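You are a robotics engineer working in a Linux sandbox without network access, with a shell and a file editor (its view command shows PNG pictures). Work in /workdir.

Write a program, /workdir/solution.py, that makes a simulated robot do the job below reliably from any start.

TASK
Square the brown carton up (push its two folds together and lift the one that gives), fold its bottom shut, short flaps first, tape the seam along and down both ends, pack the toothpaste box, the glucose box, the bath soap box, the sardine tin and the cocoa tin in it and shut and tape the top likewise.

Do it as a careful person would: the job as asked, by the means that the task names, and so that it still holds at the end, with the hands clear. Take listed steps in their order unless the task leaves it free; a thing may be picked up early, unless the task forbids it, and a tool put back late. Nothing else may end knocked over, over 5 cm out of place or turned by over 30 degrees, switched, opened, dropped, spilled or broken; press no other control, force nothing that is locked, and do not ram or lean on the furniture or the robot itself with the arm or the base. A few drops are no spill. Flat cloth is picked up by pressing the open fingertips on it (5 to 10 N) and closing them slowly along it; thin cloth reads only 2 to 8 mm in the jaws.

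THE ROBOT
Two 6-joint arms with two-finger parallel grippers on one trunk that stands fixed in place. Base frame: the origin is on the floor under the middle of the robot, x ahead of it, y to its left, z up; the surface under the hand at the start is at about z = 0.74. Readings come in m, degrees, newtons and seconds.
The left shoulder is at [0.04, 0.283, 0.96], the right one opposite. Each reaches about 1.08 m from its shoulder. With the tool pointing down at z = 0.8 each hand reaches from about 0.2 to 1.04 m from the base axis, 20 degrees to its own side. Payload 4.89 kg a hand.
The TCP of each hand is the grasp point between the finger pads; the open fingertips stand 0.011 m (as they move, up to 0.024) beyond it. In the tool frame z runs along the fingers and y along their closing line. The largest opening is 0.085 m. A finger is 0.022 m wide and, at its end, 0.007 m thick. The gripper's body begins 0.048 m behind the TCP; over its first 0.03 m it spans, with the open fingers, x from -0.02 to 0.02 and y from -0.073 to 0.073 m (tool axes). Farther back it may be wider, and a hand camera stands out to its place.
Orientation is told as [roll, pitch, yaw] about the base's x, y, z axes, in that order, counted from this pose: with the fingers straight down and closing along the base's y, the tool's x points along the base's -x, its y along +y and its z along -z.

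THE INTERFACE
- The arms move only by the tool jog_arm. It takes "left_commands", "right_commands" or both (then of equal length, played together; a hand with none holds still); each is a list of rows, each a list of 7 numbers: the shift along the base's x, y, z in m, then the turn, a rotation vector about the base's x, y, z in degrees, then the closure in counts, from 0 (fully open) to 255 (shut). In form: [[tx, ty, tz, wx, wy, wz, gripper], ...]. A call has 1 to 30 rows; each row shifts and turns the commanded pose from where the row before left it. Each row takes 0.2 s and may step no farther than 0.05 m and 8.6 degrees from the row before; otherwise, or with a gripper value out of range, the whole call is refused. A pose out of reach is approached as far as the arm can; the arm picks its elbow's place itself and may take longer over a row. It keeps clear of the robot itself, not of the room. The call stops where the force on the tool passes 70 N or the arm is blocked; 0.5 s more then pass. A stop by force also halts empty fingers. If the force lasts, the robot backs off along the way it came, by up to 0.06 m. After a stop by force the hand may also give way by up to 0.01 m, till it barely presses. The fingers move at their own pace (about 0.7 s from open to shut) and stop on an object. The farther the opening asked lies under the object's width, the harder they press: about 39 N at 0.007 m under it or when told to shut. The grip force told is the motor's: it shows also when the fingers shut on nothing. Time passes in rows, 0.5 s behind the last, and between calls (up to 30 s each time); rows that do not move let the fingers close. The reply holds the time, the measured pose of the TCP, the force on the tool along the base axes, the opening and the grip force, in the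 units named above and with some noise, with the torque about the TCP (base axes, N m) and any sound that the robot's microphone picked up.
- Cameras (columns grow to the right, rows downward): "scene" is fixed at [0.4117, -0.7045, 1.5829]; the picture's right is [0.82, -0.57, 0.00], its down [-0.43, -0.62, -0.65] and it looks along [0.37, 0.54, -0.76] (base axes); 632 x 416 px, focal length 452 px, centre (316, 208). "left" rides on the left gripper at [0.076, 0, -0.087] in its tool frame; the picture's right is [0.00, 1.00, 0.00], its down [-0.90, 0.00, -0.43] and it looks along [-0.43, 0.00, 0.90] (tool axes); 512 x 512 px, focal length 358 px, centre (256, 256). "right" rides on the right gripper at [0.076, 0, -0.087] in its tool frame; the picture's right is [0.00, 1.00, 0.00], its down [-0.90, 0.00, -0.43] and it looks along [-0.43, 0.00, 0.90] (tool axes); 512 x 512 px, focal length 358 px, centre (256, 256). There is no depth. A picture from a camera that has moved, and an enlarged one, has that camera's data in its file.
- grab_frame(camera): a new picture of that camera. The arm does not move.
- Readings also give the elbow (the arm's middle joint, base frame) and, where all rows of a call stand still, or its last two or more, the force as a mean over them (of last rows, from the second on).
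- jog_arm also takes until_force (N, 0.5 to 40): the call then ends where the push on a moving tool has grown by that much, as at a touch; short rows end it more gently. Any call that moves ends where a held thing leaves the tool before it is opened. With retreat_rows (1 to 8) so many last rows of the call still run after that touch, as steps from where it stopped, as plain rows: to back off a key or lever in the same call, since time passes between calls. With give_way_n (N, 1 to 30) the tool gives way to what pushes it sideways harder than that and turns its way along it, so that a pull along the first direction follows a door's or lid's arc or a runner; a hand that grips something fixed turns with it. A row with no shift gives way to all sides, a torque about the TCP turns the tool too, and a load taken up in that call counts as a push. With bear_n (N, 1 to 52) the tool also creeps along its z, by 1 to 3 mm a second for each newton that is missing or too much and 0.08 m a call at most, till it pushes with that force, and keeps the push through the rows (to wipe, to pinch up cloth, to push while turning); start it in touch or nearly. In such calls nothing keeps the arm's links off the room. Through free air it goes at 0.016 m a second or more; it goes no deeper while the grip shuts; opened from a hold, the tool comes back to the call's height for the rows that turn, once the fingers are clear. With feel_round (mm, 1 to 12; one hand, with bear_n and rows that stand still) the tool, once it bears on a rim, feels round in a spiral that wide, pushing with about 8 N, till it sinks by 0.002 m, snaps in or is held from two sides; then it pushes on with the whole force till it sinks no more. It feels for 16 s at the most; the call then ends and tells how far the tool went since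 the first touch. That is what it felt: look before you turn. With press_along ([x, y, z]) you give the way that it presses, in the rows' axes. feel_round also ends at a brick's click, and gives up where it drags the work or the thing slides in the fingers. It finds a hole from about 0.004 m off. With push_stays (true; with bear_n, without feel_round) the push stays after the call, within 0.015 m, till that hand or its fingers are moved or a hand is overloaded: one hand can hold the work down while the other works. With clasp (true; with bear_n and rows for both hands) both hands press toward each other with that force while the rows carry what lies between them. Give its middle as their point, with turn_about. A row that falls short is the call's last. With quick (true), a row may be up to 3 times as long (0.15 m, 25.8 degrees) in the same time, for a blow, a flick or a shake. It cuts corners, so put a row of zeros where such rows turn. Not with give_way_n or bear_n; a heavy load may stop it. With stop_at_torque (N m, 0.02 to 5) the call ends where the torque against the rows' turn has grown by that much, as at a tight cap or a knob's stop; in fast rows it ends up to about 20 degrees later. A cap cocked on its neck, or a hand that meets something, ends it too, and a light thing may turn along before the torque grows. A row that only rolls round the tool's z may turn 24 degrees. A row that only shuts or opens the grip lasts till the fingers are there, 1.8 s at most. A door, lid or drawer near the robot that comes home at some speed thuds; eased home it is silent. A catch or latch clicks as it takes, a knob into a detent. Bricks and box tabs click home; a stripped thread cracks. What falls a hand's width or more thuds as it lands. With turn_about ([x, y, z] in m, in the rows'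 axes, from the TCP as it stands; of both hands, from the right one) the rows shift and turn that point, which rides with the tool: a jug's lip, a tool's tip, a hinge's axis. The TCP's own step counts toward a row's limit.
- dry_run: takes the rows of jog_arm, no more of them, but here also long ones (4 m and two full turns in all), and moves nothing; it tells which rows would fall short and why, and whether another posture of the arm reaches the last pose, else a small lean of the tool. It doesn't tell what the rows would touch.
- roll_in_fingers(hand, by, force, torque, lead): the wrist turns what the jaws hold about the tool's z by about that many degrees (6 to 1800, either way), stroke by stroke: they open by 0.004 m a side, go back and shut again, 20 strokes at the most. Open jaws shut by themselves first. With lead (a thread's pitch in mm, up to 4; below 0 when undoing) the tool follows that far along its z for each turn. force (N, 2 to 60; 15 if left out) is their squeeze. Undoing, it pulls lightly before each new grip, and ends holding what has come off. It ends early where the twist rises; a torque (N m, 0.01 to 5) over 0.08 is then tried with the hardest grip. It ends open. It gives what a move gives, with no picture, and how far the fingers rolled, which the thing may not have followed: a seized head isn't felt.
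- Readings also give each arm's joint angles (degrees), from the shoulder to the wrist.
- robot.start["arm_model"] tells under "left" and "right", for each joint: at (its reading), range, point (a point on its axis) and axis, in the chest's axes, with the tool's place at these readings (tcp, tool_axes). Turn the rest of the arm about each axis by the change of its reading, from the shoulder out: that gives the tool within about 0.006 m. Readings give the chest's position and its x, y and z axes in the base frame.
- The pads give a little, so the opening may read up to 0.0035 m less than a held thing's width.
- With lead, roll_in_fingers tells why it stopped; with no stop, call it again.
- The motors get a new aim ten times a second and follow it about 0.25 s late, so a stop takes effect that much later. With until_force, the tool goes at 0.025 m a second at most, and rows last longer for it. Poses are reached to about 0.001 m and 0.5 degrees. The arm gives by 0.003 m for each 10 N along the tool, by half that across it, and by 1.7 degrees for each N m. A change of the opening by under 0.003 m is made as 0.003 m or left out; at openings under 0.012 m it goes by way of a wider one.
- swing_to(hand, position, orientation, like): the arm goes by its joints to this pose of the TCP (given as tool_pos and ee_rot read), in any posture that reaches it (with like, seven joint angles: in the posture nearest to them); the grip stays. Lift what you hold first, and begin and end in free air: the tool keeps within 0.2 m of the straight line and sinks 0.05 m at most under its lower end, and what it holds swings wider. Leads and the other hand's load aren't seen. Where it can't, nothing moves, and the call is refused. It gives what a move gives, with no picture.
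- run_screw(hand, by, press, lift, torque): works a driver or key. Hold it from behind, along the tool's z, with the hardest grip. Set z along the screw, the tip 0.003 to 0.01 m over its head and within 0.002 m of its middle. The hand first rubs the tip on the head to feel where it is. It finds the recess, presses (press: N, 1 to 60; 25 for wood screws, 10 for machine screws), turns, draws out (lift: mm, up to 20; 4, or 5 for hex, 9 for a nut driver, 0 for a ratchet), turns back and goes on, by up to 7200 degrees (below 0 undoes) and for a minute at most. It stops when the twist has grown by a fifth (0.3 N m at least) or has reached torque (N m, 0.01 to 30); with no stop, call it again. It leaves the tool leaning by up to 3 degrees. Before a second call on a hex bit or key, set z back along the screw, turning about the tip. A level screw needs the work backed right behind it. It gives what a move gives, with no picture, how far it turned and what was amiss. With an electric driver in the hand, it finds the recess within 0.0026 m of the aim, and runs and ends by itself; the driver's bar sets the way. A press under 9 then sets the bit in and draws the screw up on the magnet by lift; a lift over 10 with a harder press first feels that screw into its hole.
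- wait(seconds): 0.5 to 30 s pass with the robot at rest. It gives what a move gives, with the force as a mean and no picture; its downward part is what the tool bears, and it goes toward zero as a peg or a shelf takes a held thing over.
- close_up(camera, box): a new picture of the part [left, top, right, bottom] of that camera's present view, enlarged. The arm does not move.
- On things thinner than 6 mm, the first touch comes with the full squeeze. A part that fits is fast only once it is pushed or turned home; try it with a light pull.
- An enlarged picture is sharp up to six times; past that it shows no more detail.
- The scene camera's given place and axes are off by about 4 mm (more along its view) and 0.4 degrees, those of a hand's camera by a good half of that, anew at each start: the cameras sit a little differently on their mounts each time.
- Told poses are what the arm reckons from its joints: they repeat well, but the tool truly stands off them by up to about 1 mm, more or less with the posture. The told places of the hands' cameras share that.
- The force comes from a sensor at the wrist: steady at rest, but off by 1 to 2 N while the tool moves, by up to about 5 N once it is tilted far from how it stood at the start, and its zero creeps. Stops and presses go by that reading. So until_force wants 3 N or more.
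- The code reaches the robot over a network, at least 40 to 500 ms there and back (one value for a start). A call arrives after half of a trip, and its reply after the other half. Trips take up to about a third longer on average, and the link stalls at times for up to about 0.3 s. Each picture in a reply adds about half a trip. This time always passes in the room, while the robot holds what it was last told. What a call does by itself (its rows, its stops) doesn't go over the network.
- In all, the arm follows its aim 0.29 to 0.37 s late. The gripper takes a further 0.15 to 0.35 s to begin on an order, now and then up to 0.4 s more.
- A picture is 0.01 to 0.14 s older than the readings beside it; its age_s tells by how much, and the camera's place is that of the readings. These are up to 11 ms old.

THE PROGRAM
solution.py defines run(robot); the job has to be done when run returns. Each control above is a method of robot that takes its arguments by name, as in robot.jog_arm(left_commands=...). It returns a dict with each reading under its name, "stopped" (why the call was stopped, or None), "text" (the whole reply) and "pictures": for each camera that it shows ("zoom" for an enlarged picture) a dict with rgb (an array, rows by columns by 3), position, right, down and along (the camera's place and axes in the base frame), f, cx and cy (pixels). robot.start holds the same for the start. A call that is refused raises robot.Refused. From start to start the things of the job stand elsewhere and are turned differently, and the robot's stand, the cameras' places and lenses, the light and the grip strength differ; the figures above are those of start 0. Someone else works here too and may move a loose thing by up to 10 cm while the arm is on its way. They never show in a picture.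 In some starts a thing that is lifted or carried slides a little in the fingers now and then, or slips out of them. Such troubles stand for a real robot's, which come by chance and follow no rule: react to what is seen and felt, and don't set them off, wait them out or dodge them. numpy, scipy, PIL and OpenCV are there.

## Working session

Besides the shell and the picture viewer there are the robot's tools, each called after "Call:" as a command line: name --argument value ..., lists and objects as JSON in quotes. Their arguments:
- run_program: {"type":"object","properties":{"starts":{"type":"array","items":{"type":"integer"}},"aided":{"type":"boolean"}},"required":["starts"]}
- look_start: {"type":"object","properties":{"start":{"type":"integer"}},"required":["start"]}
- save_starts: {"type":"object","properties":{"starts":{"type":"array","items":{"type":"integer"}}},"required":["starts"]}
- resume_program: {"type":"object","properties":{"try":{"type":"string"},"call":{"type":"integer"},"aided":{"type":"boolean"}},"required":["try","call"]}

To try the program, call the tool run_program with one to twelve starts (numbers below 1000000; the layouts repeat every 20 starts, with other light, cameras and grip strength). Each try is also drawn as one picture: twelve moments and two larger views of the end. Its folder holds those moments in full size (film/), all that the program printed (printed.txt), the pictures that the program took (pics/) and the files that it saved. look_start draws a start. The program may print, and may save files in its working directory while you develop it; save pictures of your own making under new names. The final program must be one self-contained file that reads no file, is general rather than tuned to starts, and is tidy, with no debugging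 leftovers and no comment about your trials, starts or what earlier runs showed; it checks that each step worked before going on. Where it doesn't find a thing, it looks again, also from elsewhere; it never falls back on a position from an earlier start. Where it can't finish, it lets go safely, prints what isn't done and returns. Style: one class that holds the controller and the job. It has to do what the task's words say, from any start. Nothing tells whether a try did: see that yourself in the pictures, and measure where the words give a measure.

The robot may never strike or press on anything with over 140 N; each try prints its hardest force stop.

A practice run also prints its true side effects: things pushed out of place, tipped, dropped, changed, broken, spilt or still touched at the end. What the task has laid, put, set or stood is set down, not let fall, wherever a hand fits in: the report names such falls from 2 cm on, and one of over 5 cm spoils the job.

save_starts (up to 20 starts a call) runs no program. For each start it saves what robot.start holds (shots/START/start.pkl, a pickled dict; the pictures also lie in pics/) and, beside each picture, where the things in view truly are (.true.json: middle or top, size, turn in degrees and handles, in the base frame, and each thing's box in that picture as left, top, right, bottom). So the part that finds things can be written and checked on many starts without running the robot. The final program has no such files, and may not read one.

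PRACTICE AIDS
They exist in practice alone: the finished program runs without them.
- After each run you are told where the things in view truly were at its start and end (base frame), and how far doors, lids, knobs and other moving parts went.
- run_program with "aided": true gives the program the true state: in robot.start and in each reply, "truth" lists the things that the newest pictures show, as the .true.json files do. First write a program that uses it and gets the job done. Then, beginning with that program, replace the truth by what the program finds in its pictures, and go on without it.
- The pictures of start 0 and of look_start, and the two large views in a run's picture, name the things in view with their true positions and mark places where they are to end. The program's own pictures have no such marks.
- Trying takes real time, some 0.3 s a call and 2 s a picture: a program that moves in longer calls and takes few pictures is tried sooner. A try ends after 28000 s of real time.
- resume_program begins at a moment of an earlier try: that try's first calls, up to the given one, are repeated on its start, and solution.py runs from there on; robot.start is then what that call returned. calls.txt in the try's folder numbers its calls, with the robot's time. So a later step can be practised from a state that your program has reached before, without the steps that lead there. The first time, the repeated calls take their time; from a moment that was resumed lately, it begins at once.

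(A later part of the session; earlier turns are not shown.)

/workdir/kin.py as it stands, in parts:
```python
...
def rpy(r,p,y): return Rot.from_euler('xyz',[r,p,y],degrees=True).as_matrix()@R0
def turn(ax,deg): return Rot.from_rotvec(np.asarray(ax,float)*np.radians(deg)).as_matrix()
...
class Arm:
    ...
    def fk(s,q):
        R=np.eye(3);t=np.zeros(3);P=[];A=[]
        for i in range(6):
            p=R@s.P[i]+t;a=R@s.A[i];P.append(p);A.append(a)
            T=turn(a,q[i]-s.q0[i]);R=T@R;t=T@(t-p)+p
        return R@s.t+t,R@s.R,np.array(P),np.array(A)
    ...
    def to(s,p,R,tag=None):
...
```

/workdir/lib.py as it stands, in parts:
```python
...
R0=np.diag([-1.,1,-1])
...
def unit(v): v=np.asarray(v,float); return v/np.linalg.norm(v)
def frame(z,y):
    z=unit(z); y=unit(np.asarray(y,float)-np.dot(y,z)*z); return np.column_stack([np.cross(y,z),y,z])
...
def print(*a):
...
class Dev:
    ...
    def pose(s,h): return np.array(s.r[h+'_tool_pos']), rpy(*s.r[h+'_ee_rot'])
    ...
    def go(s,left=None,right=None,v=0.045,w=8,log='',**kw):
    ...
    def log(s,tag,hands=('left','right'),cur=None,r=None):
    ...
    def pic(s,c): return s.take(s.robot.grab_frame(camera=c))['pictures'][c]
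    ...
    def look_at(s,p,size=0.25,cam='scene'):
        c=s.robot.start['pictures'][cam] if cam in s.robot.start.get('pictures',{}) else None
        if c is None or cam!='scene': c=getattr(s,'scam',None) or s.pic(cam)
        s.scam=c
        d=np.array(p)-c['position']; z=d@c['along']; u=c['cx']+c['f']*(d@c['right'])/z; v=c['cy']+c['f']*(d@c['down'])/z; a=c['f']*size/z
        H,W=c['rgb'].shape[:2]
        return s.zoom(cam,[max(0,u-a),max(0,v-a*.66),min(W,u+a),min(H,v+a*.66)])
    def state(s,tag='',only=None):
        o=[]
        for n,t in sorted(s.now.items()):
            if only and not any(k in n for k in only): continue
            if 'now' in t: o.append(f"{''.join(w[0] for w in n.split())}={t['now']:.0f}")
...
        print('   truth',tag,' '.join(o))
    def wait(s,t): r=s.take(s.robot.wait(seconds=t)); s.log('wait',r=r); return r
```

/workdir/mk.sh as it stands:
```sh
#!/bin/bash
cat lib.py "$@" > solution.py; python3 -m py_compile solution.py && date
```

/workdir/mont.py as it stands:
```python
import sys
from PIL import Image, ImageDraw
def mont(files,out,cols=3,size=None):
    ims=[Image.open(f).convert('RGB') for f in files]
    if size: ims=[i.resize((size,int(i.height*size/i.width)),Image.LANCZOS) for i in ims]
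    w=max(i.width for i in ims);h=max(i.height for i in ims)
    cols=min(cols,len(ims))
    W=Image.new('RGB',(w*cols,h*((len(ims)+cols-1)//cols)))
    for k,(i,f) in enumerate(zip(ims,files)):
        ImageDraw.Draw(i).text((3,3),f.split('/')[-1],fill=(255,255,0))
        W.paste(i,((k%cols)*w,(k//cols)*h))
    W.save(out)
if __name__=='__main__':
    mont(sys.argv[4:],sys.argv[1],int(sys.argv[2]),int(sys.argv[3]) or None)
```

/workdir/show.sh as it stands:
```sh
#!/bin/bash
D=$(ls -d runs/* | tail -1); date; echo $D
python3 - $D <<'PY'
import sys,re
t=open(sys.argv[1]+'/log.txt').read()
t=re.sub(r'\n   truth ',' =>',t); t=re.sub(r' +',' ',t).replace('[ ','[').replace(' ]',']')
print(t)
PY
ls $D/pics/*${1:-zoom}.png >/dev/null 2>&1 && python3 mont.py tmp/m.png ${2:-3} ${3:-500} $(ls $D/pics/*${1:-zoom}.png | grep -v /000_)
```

```bash
cd /workdir; cat > tmp/k1.py <<'EOF'
import sys; sys.path.insert(0,'/workdir')
from kin import *
def gun(roller,th,lam=0):
    h=np.array([0,np.cos(np.radians(th)),np.sin(np.radians(th))]); G=np.column_stack([-h,np.cross(-X,-h),-X])
    R=G@rpy(0,0,180); R=turn(G[:,1],-lam)@R
    return roller+G@[-.1835,.0335,.0045],R
for lam in(0,15,30):
  for cx,cy in((.52,-.15),(.56,-.15),(.56,-.33),(.60,-.15),(.60,-.33),(.68,-.3)):
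    a=Arm('right');a.rng[3]=[-66,330];a.to([.6,-.6,1.05],rpy(0,0,0));Q=[];W=[]
    top=.845
    for y,z,th in((-.136,top-.05,115),(-.136,top,115),(-.11,top+.012,60),(0,top+.012,50),(.136,top,40),(.136,top-.07,40)):
        e=a.to(*gun(np.array([cx,cy+y,z]),th,lam));Q.append(a.q.copy());t,R,P,A=a.fk(a.q);W.append([*P[3],*(t-.242*R[:,2]),*e])
    Q=np.array(Q);W=np.array(W)
    print(lam,cx,cy,'min',Q.min(0).round().astype(int),'max',Q.max(0).round().astype(int),'w1 x',W[:,0].min().round(2),'z',W[:,2].min().round(2),'w3end',W[-1,3:6].round(2),W[:,6].max().round(3))
EOF
python3 tmp/k1.py
```

```text
0 0.52 -0.15 min [-32  32  92 237  58 -50] max [ 54  61 155 299 144  25] w1 x 0.21 z 0.82 w3end [0.27 0.11 0.92] 0.0
0 0.56 -0.15 min [-26  33  89 235  64 -50] max [ 51  62 148 288 141  25] w1 x 0.26 z 0.82 w3end [0.31 0.11 0.92] 0.0
0 0.56 -0.33 min [-58  31 117 254  32 -50] max [ 35  55 149 279 125  25] w1 x 0.21 z 0.82 w3end [ 0.31 -0.07  0.92] 0.0
0 0.6 -0.15 min [-22  34  85 233  68 -50] max [ 48  63 142 279 138  25] w1 x 0.31 z 0.82 w3end [0.35 0.11 0.92] 0.0
0 0.6 -0.33 min [-52  31 112 251  38 -50] max [ 32  55 142 273 122  25] w1 x 0.25 z 0.82 w3end [ 0.35 -0.07  0.92] 0.0
0 0.68 -0.3 min [-38  35  99 242  52 -50] max [ 30  59 128 263 120  25] w1 x 0.35 z 0.82 w3end [ 0.43 -0.04  0.92] 0.0
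15 0.52 -0.15 min [-37  20  92 208  48 -29] max [ 56  56 160 272 156  13] w1 x 0.18 z 0.87 w3end [0.28 0.15 0.96] 0.0
15 0.56 -0.15 min [-31  23  88 208  54 -32] max [ 53  57 153 263 153  16] w1 x 0.23 z 0.87 w3end [0.32 0.15 0.96] 0.0
15 0.56 -0.33 min [-60  16 115 228  27 -39] max [ 40  49 150 242 140  -2] w1 x 0.19 z 0.86 w3end [ 0.32 -0.03  0.96] 0.0
15 0.6 -0.15 min [-26  25  84 208  58 -34] max [ 50  59 146 256 150  17] w1 x 0.28 z 0.86 w3end [0.36 0.15 0.96] 0.0
15 0.6 -0.33 min [-53  19 111 229  33 -40] max [ 37  50 143 240 137   4] w1 x 0.23 z 0.86 w3end [ 0.36 -0.03  0.96] 0.0
15 0.68 -0.3 min [-41  25  97 222  45 -41] max [ 34  54 129 237 135  12] w1 x 0.33 z 0.86 w3end [0.44 0.   0.96] 0.0
30 0.52 -0.15 min [-39  -3  93 158  45 -11] max [ 57  47 160 225 159   9] w1 x 0.18 z 0.95 w3end [0.31 0.2  1.  ] 0.0
30 0.56 -0.15 min [-33   4  89 164  50 -13] max [ 54  49 153 225 158   3] w1 x 0.23 z 0.94 w3end [0.35 0.2  1.  ] 0.0
30 0.56 -0.33 min [-58   4 114 179  32 -29] max [ 42  42 145 213 150 -18] w1 x 0.19 z 0.92 w3end [0.35 0.02 1.  ] 0.0
30 0.6 -0.15 min [-29  10  84 167  53 -14] max [ 51  52 146 222 156   6] w1 x 0.28 z 0.94 w3end [0.39 0.2  1.  ] 0.0
30 0.6 -0.33 min [-53   9 110 187  35 -29] max [ 39  44 139 212 148 -18] w1 x 0.24 z 0.92 w3end [0.39 0.02 1.  ] 0.0
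30 0.68 -0.3 min [-41  18  95 193  43 -27] max [ 37  50 129 207 145  -4] w1 x 0.33 z 0.91 w3end [0.47 0.05 1.  ] 0.0
```

```bash
cd /workdir; cat shots/7/pics/000_scene.json; cat > e4.py <<'EOF'
SG={'left':1,'right':-1}
def press(R,pt,n,y=(-0.007,0.007),tip=0.0235,off=0.002):
    C=np.array([[x,yy,tip] for x in(-0.011,0.011) for yy in y])@R.T
    m=C.mean(0); return pt-m+n*(off-((C-m)@n).min())
def run(robot):
    s=Dev(robot); u,v=X,Y
    c=np.array([0.618,-0.320,0.927])
    st=lambda: s.state(only=('left wall','brown','bottom'))
    cam=s.pic('scene'); s.scam=cam
    def flap(w,half,dz,b,r,along):
        a=np.radians(b); d=-w*np.sin(a)+Z*np.cos(a); n=w*np.cos(a)+Z*np.sin(a)
        return c+w*half+dz*Z+r*d+along,n
    def side(h,t): return turn(u,-SG[h]*t)@rpy(0,0,-90*SG[h])
    RH=turn(v,28)@R0
    def holder(b,r,off=0.002):
        pt,n=flap(-v,0.122,-0.004,b,r,-0.04*u); return (press(RH,pt,n,(-0.0495,-0.0425),0.011,off),RH,0)
    def shortl(b,r,off=0.002):
        R=side('left',40); pt,n=flap(v,0.122,-0.004,b,r,0.03*u); return (press(R,pt,n,off=off),R,255)
    def longf(h,w,b,r=0.07,off=0.002,y=0.075):
        R=side(h,40); pt,n=flap(w,0.087,0,b,r,SG[h]*y*v); return (press(R,pt,n,off=off),R,255)
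    up=lambda w,d: (w[0]+d*Z,*w[1:])
    p,R=s.cmd['right']; pl,RL=s.cmd['left']
    s.go(right=[(p+[0,-0.05,0.15],R),([0.55,-0.55,1.08],rpy(0,0,45))],left=[(pl+[0,0.05,0.15],RL),([0.6,0,1.1],side('left',40))],log='up')
    H=np.array([0.55,-0.55,1.08]); d=unit(H+0.07*Z-cam['position'])
    e=unit(d*[1,1,0]); z=unit(-Z+d*d[2]); print('view',d,z)
    for yy in(d,np.cross(z,d)):
        yy=yy if yy[1]>0 else -yy
        s.go(right=[(H,frame(z,yy),0)],log='pose'); s.look_at(H-0.07*z,0.2); print(s.pose('right'))
    s.go(right=[(H,frame(z,yy),255)],log='pose'); s.wait(0.5); s.look_at(H-0.07*z,0.2)
    s.go(right=[up(holder(0,0.065,0.015),0.05),holder(0,0.065,0.015)],left=[up(shortl(0,0.06,0.015),0.05),shortl(0,0.06,0.015)],log='near')
    B=list(range(0,91,10))
    s.go(right=[holder(b,np.interp(b,[50,90],[0.065,0.076])) for b in B],left=[shortl(min(b*1.1,98),np.interp(b,[30,90],[0.06,0.045])) for b in B],log='short')
    s.pic('left'); s.pic('right'); st()
    s.go(left=[(s.cmd['left'][0]+[0,0.07,0.05],s.cmd['left'][1]),up(longf('left',u,0,off=0.02,y=0.15),0.03),longf('left',u,0,off=0.02)],log='round'); s.log('',['right']); st()
    s.go(left=[longf('left',u,b) for b in range(0,61,10)],log='A60'); s.log('',['right']); s.pic('left'); st()
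    s.go(left=[longf('left',u,b,r) for b,r in((70,.065),(80,.06),(92,.055))],log='A92'); s.log('',['right']); st()
    s.go(right=[up(s.cmd['right'],0.11),up(longf('right',-u,0,off=0.02),0.06),longf('right',-u,0,off=0.02)],log='round'); st()
    s.go(right=[longf('right',-u,b) for b in(*range(0,81,10),92)],log='B92'); s.pic('right'); st()
    R=side('left',35)
    def both(dz): return (press(R,c+0.085*v,Z,(-0.03,0.03),0.0205,0.002)+dz*Z,R,90)
    s.go(left=[up(s.cmd['left'],0.015),both(0.015),both(0.015),both(0.015)],log='hover'); st()
    s.go(left=[both(-0.006)],log='hold',v=0.01); st()
    s.go(right=[up(s.cmd['right'],0.08),([0.6,-0.62,1.0],rpy(0,0,0),0)],log='off'); s.log('',['left'])
    s.look_at(c,0.3); s.pic('right'); s.state()
EOF
./mk.sh e4.py
```

```text
{"position": [0.0712, -0.6703, 1.4559], "right": [0.59, -0.8074, 0.0], "down": [-0.586, -0.4282, -0.6879], "along": [0.5554, 0.4058, -0.7258], "f": 571.5, "cx": 316.0, "cy": 208.0, "age_s": 0.103}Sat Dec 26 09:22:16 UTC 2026
```

Call:
resume_program --try "runs/006_start7" --call 56 --aided true

```text
start 7: the program ran to its end; ended at 132 s after 25 calls; force stops 1, the hardest at 90 N; side effects: school box left bottom is still touched; school box front bottom is still touched; picture: runs/008_start7/film.png
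truly, at the start (base frame, m): brown carton middle [0.61, -0.265, 0.742], turned -90.0 degrees; toothpaste box middle [0.79, 0.049, 0.757], turned -100.0 degrees; brown carton inside top [0.565, -0.265, 0.828], turned -90.0 degrees; glucose box middle [0.561, -0.033, 0.76], turned 63.0 degrees; bath soap box middle [0.789, -0.092, 0.756], turned -105.0 degrees; sardine tin middle [0.673, 0.141, 0.753], turned 118.0 degrees; cocoa tin middle [0.467, 0.069, 0.762], turned 11.0 degrees; brown carton back bottom flap middle [0.516, -0.435, 0.752], turned to 0.0 degrees (shut 90.0, open 0.0); brown carton right bottom flap middle [0.52, -0.47, 0.745], turned to -0.0 degrees (shut 90.0, open 0.0); brown carton back wall middle [0.61, -0.435, 0.752], turned to 178.0 degrees (shut 90.0, open 0.0); brown carton front bottom flap middle [0.516, -0.265, 0.742], turned to 0.0 degrees (shut 90.0, open 0.0); brown carton left bottom flap middle [0.52, -0.23, 0.749], turned to 0.0 degrees (shut 90.0, open 0.0); brown carton back top flap middle [0.704, -0.435, 0.752], turned to 0.0 degrees (shut 90.0, open 0.0); brown carton left wall middle [0.61, -0.23, 0.749], turned to 2.0 degrees (shut 90.0, open 0.0); brown carton left top flap middle [0.7, -0.23, 0.749], turned to 0.0 degrees (shut 90.0, open 0.0); brown carton front top flap middle [0.704, -0.265, 0.742], turned to 0.0 degrees (shut 90.0, open 0.0)
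truly, at the end (base frame, m): brown carton middle [0.578, -0.28, 0.876], turned -80.0 degrees; glucose box middle [0.561, -0.033, 0.76], turned 63.0 degrees; cocoa tin middle [0.467, 0.069, 0.762], turned 11.0 degrees; brown carton left bottom flap middle [0.649, -0.189, 0.923], turned to 90.7 degrees (shut 90.0, open 0.0); brown carton front bottom flap middle [0.573, -0.281, 0.97], turned to -5.6 degrees (shut 90.0, open 0.0); brown carton left wall middle [0.642, -0.146, 0.876], turned to 89.2 degrees (shut 90.0, open 0.0); brown carton back bottom flap middle [0.759, -0.25, 0.969], turned to -13.6 degrees (shut 90.0, open 0.0); brown carton right bottom flap middle [0.679, -0.355, 0.953], turned to 46.7 degrees (shut 90.0, open 0.0); brown carton back wall middle [0.749, -0.252, 0.877], turned to 90.8 degrees (shut 90.0, open 0.0); brown carton front top flap middle [0.576, -0.281, 0.783], turned to -2.5 degrees (shut 90.0, open 0.0); brown carton right wall middle [0.685, -0.386, 0.876], turned to 89.2 degrees (shut 90.0, open 0.0); brown carton right top flap middle [0.685, -0.387, 0.787], turned to -1.1 degrees (shut 90.0, open 0.0); red tape gun middle [0.624, -0.701, 0.769], turned 10.0 degrees; carton leaflet middle [0.969, -0.35, 0.873], turned -90.0 degrees
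truly, parts that move: brown carton back bottom flap turns from 90 (shut) to 0 (open) degrees: 0 at the start, -32.2 to 0 on the way, -13.6 at the end; brown carton right bottom flap turns from 90 (shut) to 0 (open) degrees: -0 at the start, -0 to 83.1 on the way, 46.7 at the end; brown carton back wall turns from 90 (shut) to 0 (open) degrees: 178 at the start, 89.6 to 178 on the way, 90.8 at the end; brown carton front bottom flap turns from 90 (shut) to 0 (open) degrees: 0 at the start, -20.5 to 0.2 on the way, -5.6 at the end; brown carton left bottom flap turns from 90 (shut) to 0 (open) degrees: 0 at the start, 0 to 90.7 on the way, 90.7 at the end; brown carton back top flap turns from 90 (shut) to 0 (open) degrees: 0 at the start, 0 to 6.4 on the way, 4.9 at the end; brown carton left wall turns from 90 (shut) to 0 (open) degrees: 2 at the start, 2 to 90.4 on the way, 89.2 at the end; brown carton left top flap turns from 90 (shut) to 0 (open) degrees: 0 at the start, 0 to 0.7 on the way, 0.7 at the end
```

```bash
cd /workdir; ./show.sh zoom 4 400; D=$(ls -d runs/* | tail -1); tail -1 $D/calls.txt; ls $D/pics/*.png | xargs -n1 basename | tr '\n' ' '
```

```text
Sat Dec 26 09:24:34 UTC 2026
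runs/008_start7
[91.8] up |L [0.6004 -0. 1.1002] e[0 0 0] 0d F[-0.2,-0.1,-0.9] |R [0.5502 -0.5499 1.0804] e[0 0 0] 1d F[0.5,0.4,-0.1]
view [0.8244 0.2071 -0.5267] [-0.5108 -0.1283 -0.85]
[95.9] pose |R [0.5498 -0.5494 1.0804] e[0 1 0] 0d F[1.4,0.3,0.5]
(array([0.5498, -0.5494, 1.0804]), array([[-0.247 , 0.8273, -0.5045],
 [0.969 , 0.2099, -0.1301],
 [-0.0017, -0.521 , -0.8535]]))
[99.6] pose |R [0.5498 -0.5495 1.0803] e[0 1 0] 0d F[1.6,-0.5,0.7]
(array([0.5498, -0.5495, 1.0803]), array([[-0.8232, -0.2469, -0.5113],
 [-0.2114, 0.969 , -0.1277],
 [0.527 , 0.003 , -0.8499]]))
[101.9] pose |R [0.5498 -0.5494 1.0804] e[0 1 0] 0d F[1.6,-0.4,0.5]
[103.1] wait |L [0.6001 0.0002 1.1005] F[-0.2,0.2,-1.0] |R [0.5498 -0.5494 1.0804] F[1.7,-0.3,0.4]
[105.5] near |L [0.6482 -0.1598 1.0021] e[0 0 1] 0d F[-0.6,0.1,-0.5] |R [0.5834 -0.4139 0.9977] e[0 1 0] 0d F[1.6,0.6,0.0]
[108.3] short |L [0.6506 -0.2263 0.9655] e[3 3 21] 2d F[6.7,5.7,33.2] |R [0.5824 -0.3262 0.9549] e[-1 -6 15] 4d F[-7.2,-20.4,39.5] => bbf=-32 ton:[0.534, -0.285, 0.876] y-99.0 t90 fbf=-20 lbf=64 lw=78 rbf=72
[111.4] round |L [0.7322 -0.2291 1.0156] e[0 1 1] 0d F[-0.5,0.4,-0.7]
[111.4] |R [0.5835 -0.3201 0.9457] F[-0.9,-2.8,15.6] => bbf=-17 ton:[0.541, -0.286, 0.876] y-98.0 t90 fbf=-6 lbf=58 lw=86 rbf=81
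[113.7] A60 |L [0.6504 -0.2292 0.9912] e[0 1 1] 0d F[0.0,0.2,-0.9]
[113.7] |R [0.5836 -0.3199 0.9454] F[-0.6,-4.0,14.7] => bbf=-17 ton:[0.541, -0.286, 0.876] y-98.0 t90 fbf=-6 lbf=58 lw=86 rbf=82
[115.8] A92 |L [0.6493 -0.23 0.96] e[0 0 8] 1d F[-1.0,0.7,2.6] STOP stopped in row 3 (right hand): the held thing left the tool;
[115.8] |R [0.5829 -0.3186 0.9445] F[0.9,0.7,2.8] STOP stopped in row 3 (right hand): the held thing left the tool; => bbf=-14 ton:[0.541, -0.286, 0.876] y-99.0 t90 fbf=-7 lbf=79 lw=87 rbf=83
[120.5] round |R [0.5036 -0.4114 1.0262] e[0 -1 11] 1d F[-3.5,-4.2,21.3] => bbf=-14 ton:[0.542, -0.287, 0.876] y-99.0 t90 fbf=-8 lbf=79 lw=87 rbf=47
[122.9] B92 |R [0.58 -0.4142 1.0172] e[-21 -4 65] 2d F[-1.5,-1.9,-2.4] STOP stopped in row 9 (right hand): the force on the tool passed => bbf=-14 ton:[0.585, -0.28, 0.876] y-88.0 t90 fbf=-0 lbf=83 lw=88 rbf=47
[125.5] hover |L [0.6204 -0.2208 0.9662] e[2 2 -1] 0d F[0.5,1.1,0.1] => bbf=-14 ton:[0.58, -0.28, 0.876] y-80.0 t90 fbf=-7 lbf=76 lw=88 rbf=47
[126.9] hold |L [0.6214 -0.2208 0.9478] e[3 2 2] 0d F[1.4,0.9,3.9] => bbf=-14 ton:[0.578, -0.28, 0.876] y-80.0 t90 fbf=-6 lbf=90 lw=89 rbf=47
[130.8] off |R [0.6 -0.6198 1.0006] e[0 0 1] 0d F[0.0,0.3,0.3]
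[130.8] |L [0.6211 -0.2212 0.9468] F[0.6,-0.2,2.4] => bbf=-14 btf=5 bw=91 ton:[0.578, -0.28, 0.876] y-80.0 t90 fbf=-6 ftf=-2 lbf=91 lw=89 gun:[0.624, -0.701, 0.769] y10.0 t0 rbf=47 rtf=-1 rw=89

81 131.4 s grab_frame
074_zoom.png 075_scene.png 079_zoom.png 081_zoom.png 085_zoom.png 089_left.png 090_right.png 093_left.png 099_right.png 104_zoom.png 105_right.png 
```

```bash
cd /workdir && ls && cat lib.py && cat e4.py && cat mk.sh show.sh
```

```text
__pycache__
e1.py
e2.py
e3.py
e4.py
gaps.py
kin.py
lib.py
mk.sh
mont.py
pics
runs
shots
show.sh
solution.py
start0
tmp
vis.py
import numpy as np, json
from scipy.spatial.transform import Rotation as Rot
np.set_printoptions(precision=4, suppress=True, linewidth=200)
R0=np.diag([-1.,1,-1])
X,Y,Z=np.eye(3)
def rpy(r,p,y): return Rot.from_euler('xyz',[r,p,y],degrees=True).as_matrix()@R0
def turn(ax,deg): return Rot.from_rotvec(np.asarray(ax,float)*np.radians(deg)).as_matrix()
def unit(v): v=np.asarray(v,float); return v/np.linalg.norm(v)
def frame(z,y):
    z=unit(z); y=unit(np.asarray(y,float)-np.dot(y,z)*z); return np.column_stack([np.cross(y,z),y,z])
LOG=open('log.txt','w')
def print(*a):
    LOG.write(' '.join(map(str,a))+'\n'); LOG.flush()
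class Dev:
    more=False
    def __init__(s,robot):
        s.robot=robot; s.r=dict(robot.start); s.T={}; s.take(robot.start)
        s.g={h:(0 if s.r[h+'_grip_width']>0.08 else 255) for h in('left','right')}
        s.cmd={h:s.pose(h) for h in('left','right')}
        s.n=0
    def take(s,r):
        s.r.update(r)
        t=r.get('truth')
        if t:
            t=t['things'] if isinstance(t,dict) else t
            s.now={x['name'].replace('brown carton ',''):x for x in t}; s.T.update(s.now)
        return r
    def pose(s,h): return np.array(s.r[h+'_tool_pos']), rpy(*s.r[h+'_ee_rot'])
    def rows(s,ways,v,w):
        cur={h:s.cmd[h] for h in ways}; out={h:[] for h in ways}
        for k in range(len(next(iter(ways.values())))):
            st={}
            for h in ways:
                wp=ways[h][k]; p,R=wp[0],wp[1]
                if len(wp)>2: s.g[h]=wp[2]
                st[h]=(np.array(p)-cur[h][0],Rot.from_matrix(R@cur[h][1].T).as_rotvec(degrees=True)); cur[h]=(np.array(p),R)
            n=int(max(1,*[max(np.ceil(np.linalg.norm(d)/v),np.ceil(np.linalg.norm(a)/w)) for d,a in st.values()]))
            for h,(d,a) in st.items(): out[h]+=[[*map(float,d/n),*map(float,a/n),int(s.g[h])]]*n
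        return out,cur
    def go(s,left=None,right=None,v=0.045,w=8,log='',**kw):
        ways={h:x for h,x in(('left',left),('right',right)) if x is not None}
        out,cur=s.rows(ways,v,w)
        n=len(next(iter(out.values())))
        for i in range(0,n,30):
            r=s.take(s.robot.jog_arm(**{h+'_commands':out[h][i:i+30] for h in out},**kw))
            if r['stopped']: break
        for h in ways:
            s.cmd[h]=s.pose(h) if (r['stopped'] or 'bear_n' in kw) else cur[h]
        s.log(log,ways,cur,r)
        return r
    def log(s,tag,hands=('left','right'),cur=None,r=None):
        r=r or s.r
        o=f"[{s.r['time_s']:.1f}] {tag}"
        for h in hands:
            p,R=s.pose(h)
            o+=f" |{h[0].upper()} {p}"
            if cur: o+=f" e{np.round((p-cur[h][0])*1000).astype(int)} {np.degrees(Rot.from_matrix(R@cur[h][1].T).magnitude()):.0f}d"
            o+=f" F{s.r[h+'_wrist_force']}".replace(', ',',')+(f" M{s.r[h+'_ft_torque']} w{s.r[h+'_grip_width']}".replace(', ',',') if s.more else '')
        if r.get('stopped'): o+=' STOP '+str(r['stopped'])[:60]
        known=('stops so','left_','right_','time_s','chest','left j','right j')
        ex=[l for l in r['text'].split('\n') if not l.startswith(known+('stopped',))]
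        if ex: o+=' ## '+' / '.join(ex)
        print(o)
    def pic(s,c): return s.take(s.robot.grab_frame(camera=c))['pictures'][c]
    def zoom(s,c,box): return s.take(s.robot.close_up(camera=c,box=[int(b) for b in box]))['pictures']['zoom']
    def look_at(s,p,size=0.25,cam='scene'):
        c=s.robot.start['pictures'][cam] if cam in s.robot.start.get('pictures',{}) else None
        if c is None or cam!='scene': c=getattr(s,'scam',None) or s.pic(cam)
        s.scam=c
        d=np.array(p)-c['position']; z=d@c['along']; u=c['cx']+c['f']*(d@c['right'])/z; v=c['cy']+c['f']*(d@c['down'])/z; a=c['f']*size/z
        H,W=c['rgb'].shape[:2]
        return s.zoom(cam,[max(0,u-a),max(0,v-a*.66),min(W,u+a),min(H,v+a*.66)])
    def state(s,tag='',only=None):
        o=[]
        for n,t in sorted(s.now.items()):
            if only and not any(k in n for k in only): continue
            if 'now' in t: o.append(f"{''.join(w[0] for w in n.split())}={t['now']:.0f}")
            elif n in('brown carton','red tape gun'): o.append(f"{n[-3:]}:{t['centre']} y{t['yaw']} t{t['tilt']}")
        print('   truth',tag,' '.join(o))
    def wait(s,t): r=s.take(s.robot.wait(seconds=t)); s.log('wait',r=r); return r
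SG={'left':1,'right':-1}
def press(R,pt,n,y=(-0.007,0.007),tip=0.0235,off=0.002):
    C=np.array([[x,yy,tip] for x in(-0.011,0.011) for yy in y])@R.T
    m=C.mean(0); return pt-m+n*(off-((C-m)@n).min())
def run(robot):
    s=Dev(robot); u,v=X,Y
    c=np.array([0.618,-0.320,0.927])
    st=lambda: s.state(only=('left wall','brown','bottom'))
    cam=s.pic('scene'); s.scam=cam
    def flap(w,half,dz,b,r,along):
        a=np.radians(b); d=-w*np.sin(a)+Z*np.cos(a); n=w*np.cos(a)+Z*np.sin(a)
        return c+w*half+dz*Z+r*d+along,n
    def side(h,t): return turn(u,-SG[h]*t)@rpy(0,0,-90*SG[h])
    RH=turn(v,28)@R0
    def holder(b,r,off=0.002):
        pt,n=flap(-v,0.122,-0.004,b,r,-0.04*u); return (press(RH,pt,n,(-0.0495,-0.0425),0.011,off),RH,0)
    def shortl(b,r,off=0.002):
        R=side('left',40); pt,n=flap(v,0.122,-0.004,b,r,0.03*u); return (press(R,pt,n,off=off),R,255)
    def longf(h,w,b,r=0.07,off=0.002,y=0.075):
        R=side(h,40); pt,n=flap(w,0.087,0,b,r,SG[h]*y*v); return (press(R,pt,n,off=off),R,255)
    up=lambda w,d: (w[0]+d*Z,*w[1:])
    p,R=s.cmd['right']; pl,RL=s.cmd['left']
    s.go(right=[(p+[0,-0.05,0.15],R),([0.55,-0.55,1.08],rpy(0,0,45))],left=[(pl+[0,0.05,0.15],RL),([0.6,0,1.1],side('left',40))],log='up')
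    H=np.array([0.55,-0.55,1.08]); d=unit(H+0.07*Z-cam['position'])
    e=unit(d*[1,1,0]); z=unit(-Z+d*d[2]); print('view',d,z)
    for yy in(d,np.cross(z,d)):
        yy=yy if yy[1]>0 else -yy
        s.go(right=[(H,frame(z,yy),0)],log='pose'); s.look_at(H-0.07*z,0.2); print(s.pose('right'))
    s.go(right=[(H,frame(z,yy),255)],log='pose'); s.wait(0.5); s.look_at(H-0.07*z,0.2)
    s.go(right=[up(holder(0,0.065,0.015),0.05),holder(0,0.065,0.015)],left=[up(shortl(0,0.06,0.015),0.05),shortl(0,0.06,0.015)],log='near')
    B=list(range(0,91,10))
    s.go(right=[holder(b,np.interp(b,[50,90],[0.065,0.076])) for b in B],left=[shortl(min(b*1.1,98),np.interp(b,[30,90],[0.06,0.045])) for b in B],log='short')
    s.pic('left'); s.pic('right'); st()
    s.go(left=[(s.cmd['left'][0]+[0,0.07,0.05],s.cmd['left'][1]),up(longf('left',u,0,off=0.02,y=0.15),0.03),longf('left',u,0,off=0.02)],log='round'); s.log('',['right']); st()
    s.go(left=[longf('left',u,b) for b in range(0,61,10)],log='A60'); s.log('',['right']); s.pic('left'); st()
    s.go(left=[longf('left',u,b,r) for b,r in((70,.065),(80,.06),(92,.055))],log='A92'); s.log('',['right']); st()
    s.go(right=[up(s.cmd['right'],0.11),up(longf('right',-u,0,off=0.02),0.06),longf('right',-u,0,off=0.02)],log='round'); st()
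    s.go(right=[longf('right',-u,b) for b in(*range(0,81,10),92)],log='B92'); s.pic('right'); st()
    R=side('left',35)
    def both(dz): return (press(R,c+0.085*v,Z,(-0.03,0.03),0.0205,0.002)+dz*Z,R,90)
    s.go(left=[up(s.cmd['left'],0.015),both(0.015),both(0.015),both(0.015)],log='hover'); st()
    s.go(left=[both(-0.006)],log='hold',v=0.01); st()
    s.go(right=[up(s.cmd['right'],0.08),([0.6,-0.62,1.0],rpy(0,0,0),0)],log='off'); s.log('',['left'])
    s.look_at(c,0.3); s.pic('right'); s.state()
#!/bin/bash
cat lib.py "$@" > solution.py; python3 -m py_compile solution.py && date
#!/bin/bash
D=$(ls -d runs/* | tail -1); date; echo $D
python3 - $D <<'PY'
import sys,re
t=open(sys.argv[1]+'/log.txt').read()
t=re.sub(r'\n   truth ',' =>',t); t=re.sub(r' +',' ',t).replace('[ ','[').replace(' ]',']')
print(t)
PY
ls $D/pics/*${1:-zoom}.png >/dev/null 2>&1 && python3 mont.py tmp/m.png ${2:-3} ${3:-500} $(ls $D/pics/*${1:-zoom}.png | grep -v /000_)
```

```bash
cd /workdir && ls runs runs/008_start7 runs/008_start7/pics runs/008_start7/film; cat runs/008_start7/log.txt | cut -c1-260; nproc; free -g
```

```text
runs:
002_start3
003_start17
004_start7
005_start7
006_start7
007_start7
008_start7

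runs/008_start7:
calls.txt
film
film.png
log.txt
pics
printed.txt
solution.py

runs/008_start7/film:
00_88s.png
01_88s.png
02_88s.png
03_96s.png
04_102s.png
05_108s.png
06_108s.png
07_116s.png
08_123s.png
09_131s.png
10_131s.png
11_132s.png

runs/008_start7/pics:
074_zoom.json
074_zoom.png
075_scene.json
075_scene.png
079_zoom.json
079_zoom.png
081_zoom.json
081_zoom.png
085_zoom.json
085_zoom.png
089_left.json
089_left.png
090_right.json
090_right.png
093_left.json
093_left.png
099_right.json
099_right.png
104_zoom.json
104_zoom.png
105_right.json
105_right.png
[91.8] up |L [ 0.6004 -0.      1.1002] e[0 0 0] 0d F[-0.2,-0.1,-0.9] |R [ 0.5502 -0.5499  1.0804] e[0 0 0] 1d F[0.5,0.4,-0.1]
view [ 0.8244  0.2071 -0.5267] [-0.5108 -0.1283 -0.85  ]
[95.9] pose |R [ 0.5498 -0.5494  1.0804] e[0 1 0] 0d F[1.4,0.3,0.5]
(array([ 0.5498, -0.5494,  1.0804]), array([[-0.247 ,  0.8273, -0.5045],
       [ 0.969 ,  0.2099, -0.1301],
       [-0.0017, -0.521 , -0.8535]]))
[99.6] pose |R [ 0.5498 -0.5495  1.0803] e[0 1 0] 0d F[1.6,-0.5,0.7]
(array([ 0.5498, -0.5495,  1.0803]), array([[-0.8232, -0.2469, -0.5113],
       [-0.2114,  0.969 , -0.1277],
       [ 0.527 ,  0.003 , -0.8499]]))
[101.9] pose |R [ 0.5498 -0.5494  1.0804] e[0 1 0] 0d F[1.6,-0.4,0.5]
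[103.1] wait |L [0.6001 0.0002 1.1005] F[-0.2,0.2,-1.0] |R [ 0.5498 -0.5494  1.0804] F[1.7,-0.3,0.4]
[105.5] near |L [ 0.6482 -0.1598  1.0021] e[0 0 1] 0d F[-0.6,0.1,-0.5] |R [ 0.5834 -0.4139  0.9977] e[0 1 0] 0d F[1.6,0.6,0.0]
[108.3] short |L [ 0.6506 -0.2263  0.9655] e[ 3  3 21] 2d F[6.7,5.7,33.2] |R [ 0.5824 -0.3262  0.9549] e[-1 -6 15] 4d F[-7.2,-20.4,39.5]
   truth  bbf=-32 ton:[0.534, -0.285, 0.876] y-99.0 t90 fbf=-20 lbf=64 lw=78 rbf=72
[111.4] round |L [ 0.7322 -0.2291  1.0156] e[0 1 1] 0d F[-0.5,0.4,-0.7]
[111.4]  |R [ 0.5835 -0.3201  0.9457] F[-0.9,-2.8,15.6]
   truth  bbf=-17 ton:[0.541, -0.286, 0.876] y-98.0 t90 fbf=-6 lbf=58 lw=86 rbf=81
[113.7] A60 |L [ 0.6504 -0.2292  0.9912] e[0 1 1] 0d F[0.0,0.2,-0.9]
[113.7]  |R [ 0.5836 -0.3199  0.9454] F[-0.6,-4.0,14.7]
   truth  bbf=-17 ton:[0.541, -0.286, 0.876] y-98.0 t90 fbf=-6 lbf=58 lw=86 rbf=82
[115.8] A92 |L [ 0.6493 -0.23    0.96  ] e[0 0 8] 1d F[-1.0,0.7,2.6] STOP stopped in row 3 (right hand): the held thing left the tool;
[115.8]  |R [ 0.5829 -0.3186  0.9445] F[0.9,0.7,2.8] STOP stopped in row 3 (right hand): the held thing left the tool;
   truth  bbf=-14 ton:[0.541, -0.286, 0.876] y-99.0 t90 fbf=-7 lbf=79 lw=87 rbf=83
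[120.5] round |R [ 0.5036 -0.4114  1.0262] e[ 0 -1 11] 1d F[-3.5,-4.2,21.3]
   truth  bbf=-14 ton:[0.542, -0.287, 0.876] y-99.0 t90 fbf=-8 lbf=79 lw=87 rbf=47
[122.9] B92 |R [ 0.58   -0.4142  1.0172] e[-21  -4  65] 2d F[-1.5,-1.9,-2.4] STOP stopped in row 9 (right hand): the force on the tool passed 
   truth  bbf=-14 ton:[0.585, -0.28, 0.876] y-88.0 t90 fbf=-0 lbf=83 lw=88 rbf=47
[125.5] hover |L [ 0.6204 -0.2208  0.9662] e[ 2  2 -1] 0d F[0.5,1.1,0.1]
   truth  bbf=-14 ton:[0.58, -0.28, 0.876] y-80.0 t90 fbf=-7 lbf=76 lw=88 rbf=47
[126.9] hold |L [ 0.6214 -0.2208  0.9478] e[3 2 2] 0d F[1.4,0.9,3.9]
   truth  bbf=-14 ton:[0.578, -0.28, 0.876] y-80.0 t90 fbf=-6 lbf=90 lw=89 rbf=47
[130.8] off |R [ 0.6    -0.6198  1.0006] e[0 0 1] 0d F[0.0,0.3,0.3]
[130.8]  |L [ 0.6211 -0.2212  0.9468] F[0.6,-0.2,2.4]
   truth  bbf=-14 btf=5 bw=91 ton:[0.578, -0.28, 0.876] y-80.0 t90 fbf=-6 ftf=-2 lbf=91 lw=89 gun:[0.624, -0.701, 0.769] y10.0 t0 rbf=47 rtf=-1 rw=89
2
               total        used        free      shared  buff/cache   available
Mem:               3           0           3           0           0           3
Swap:              0           0           0
```

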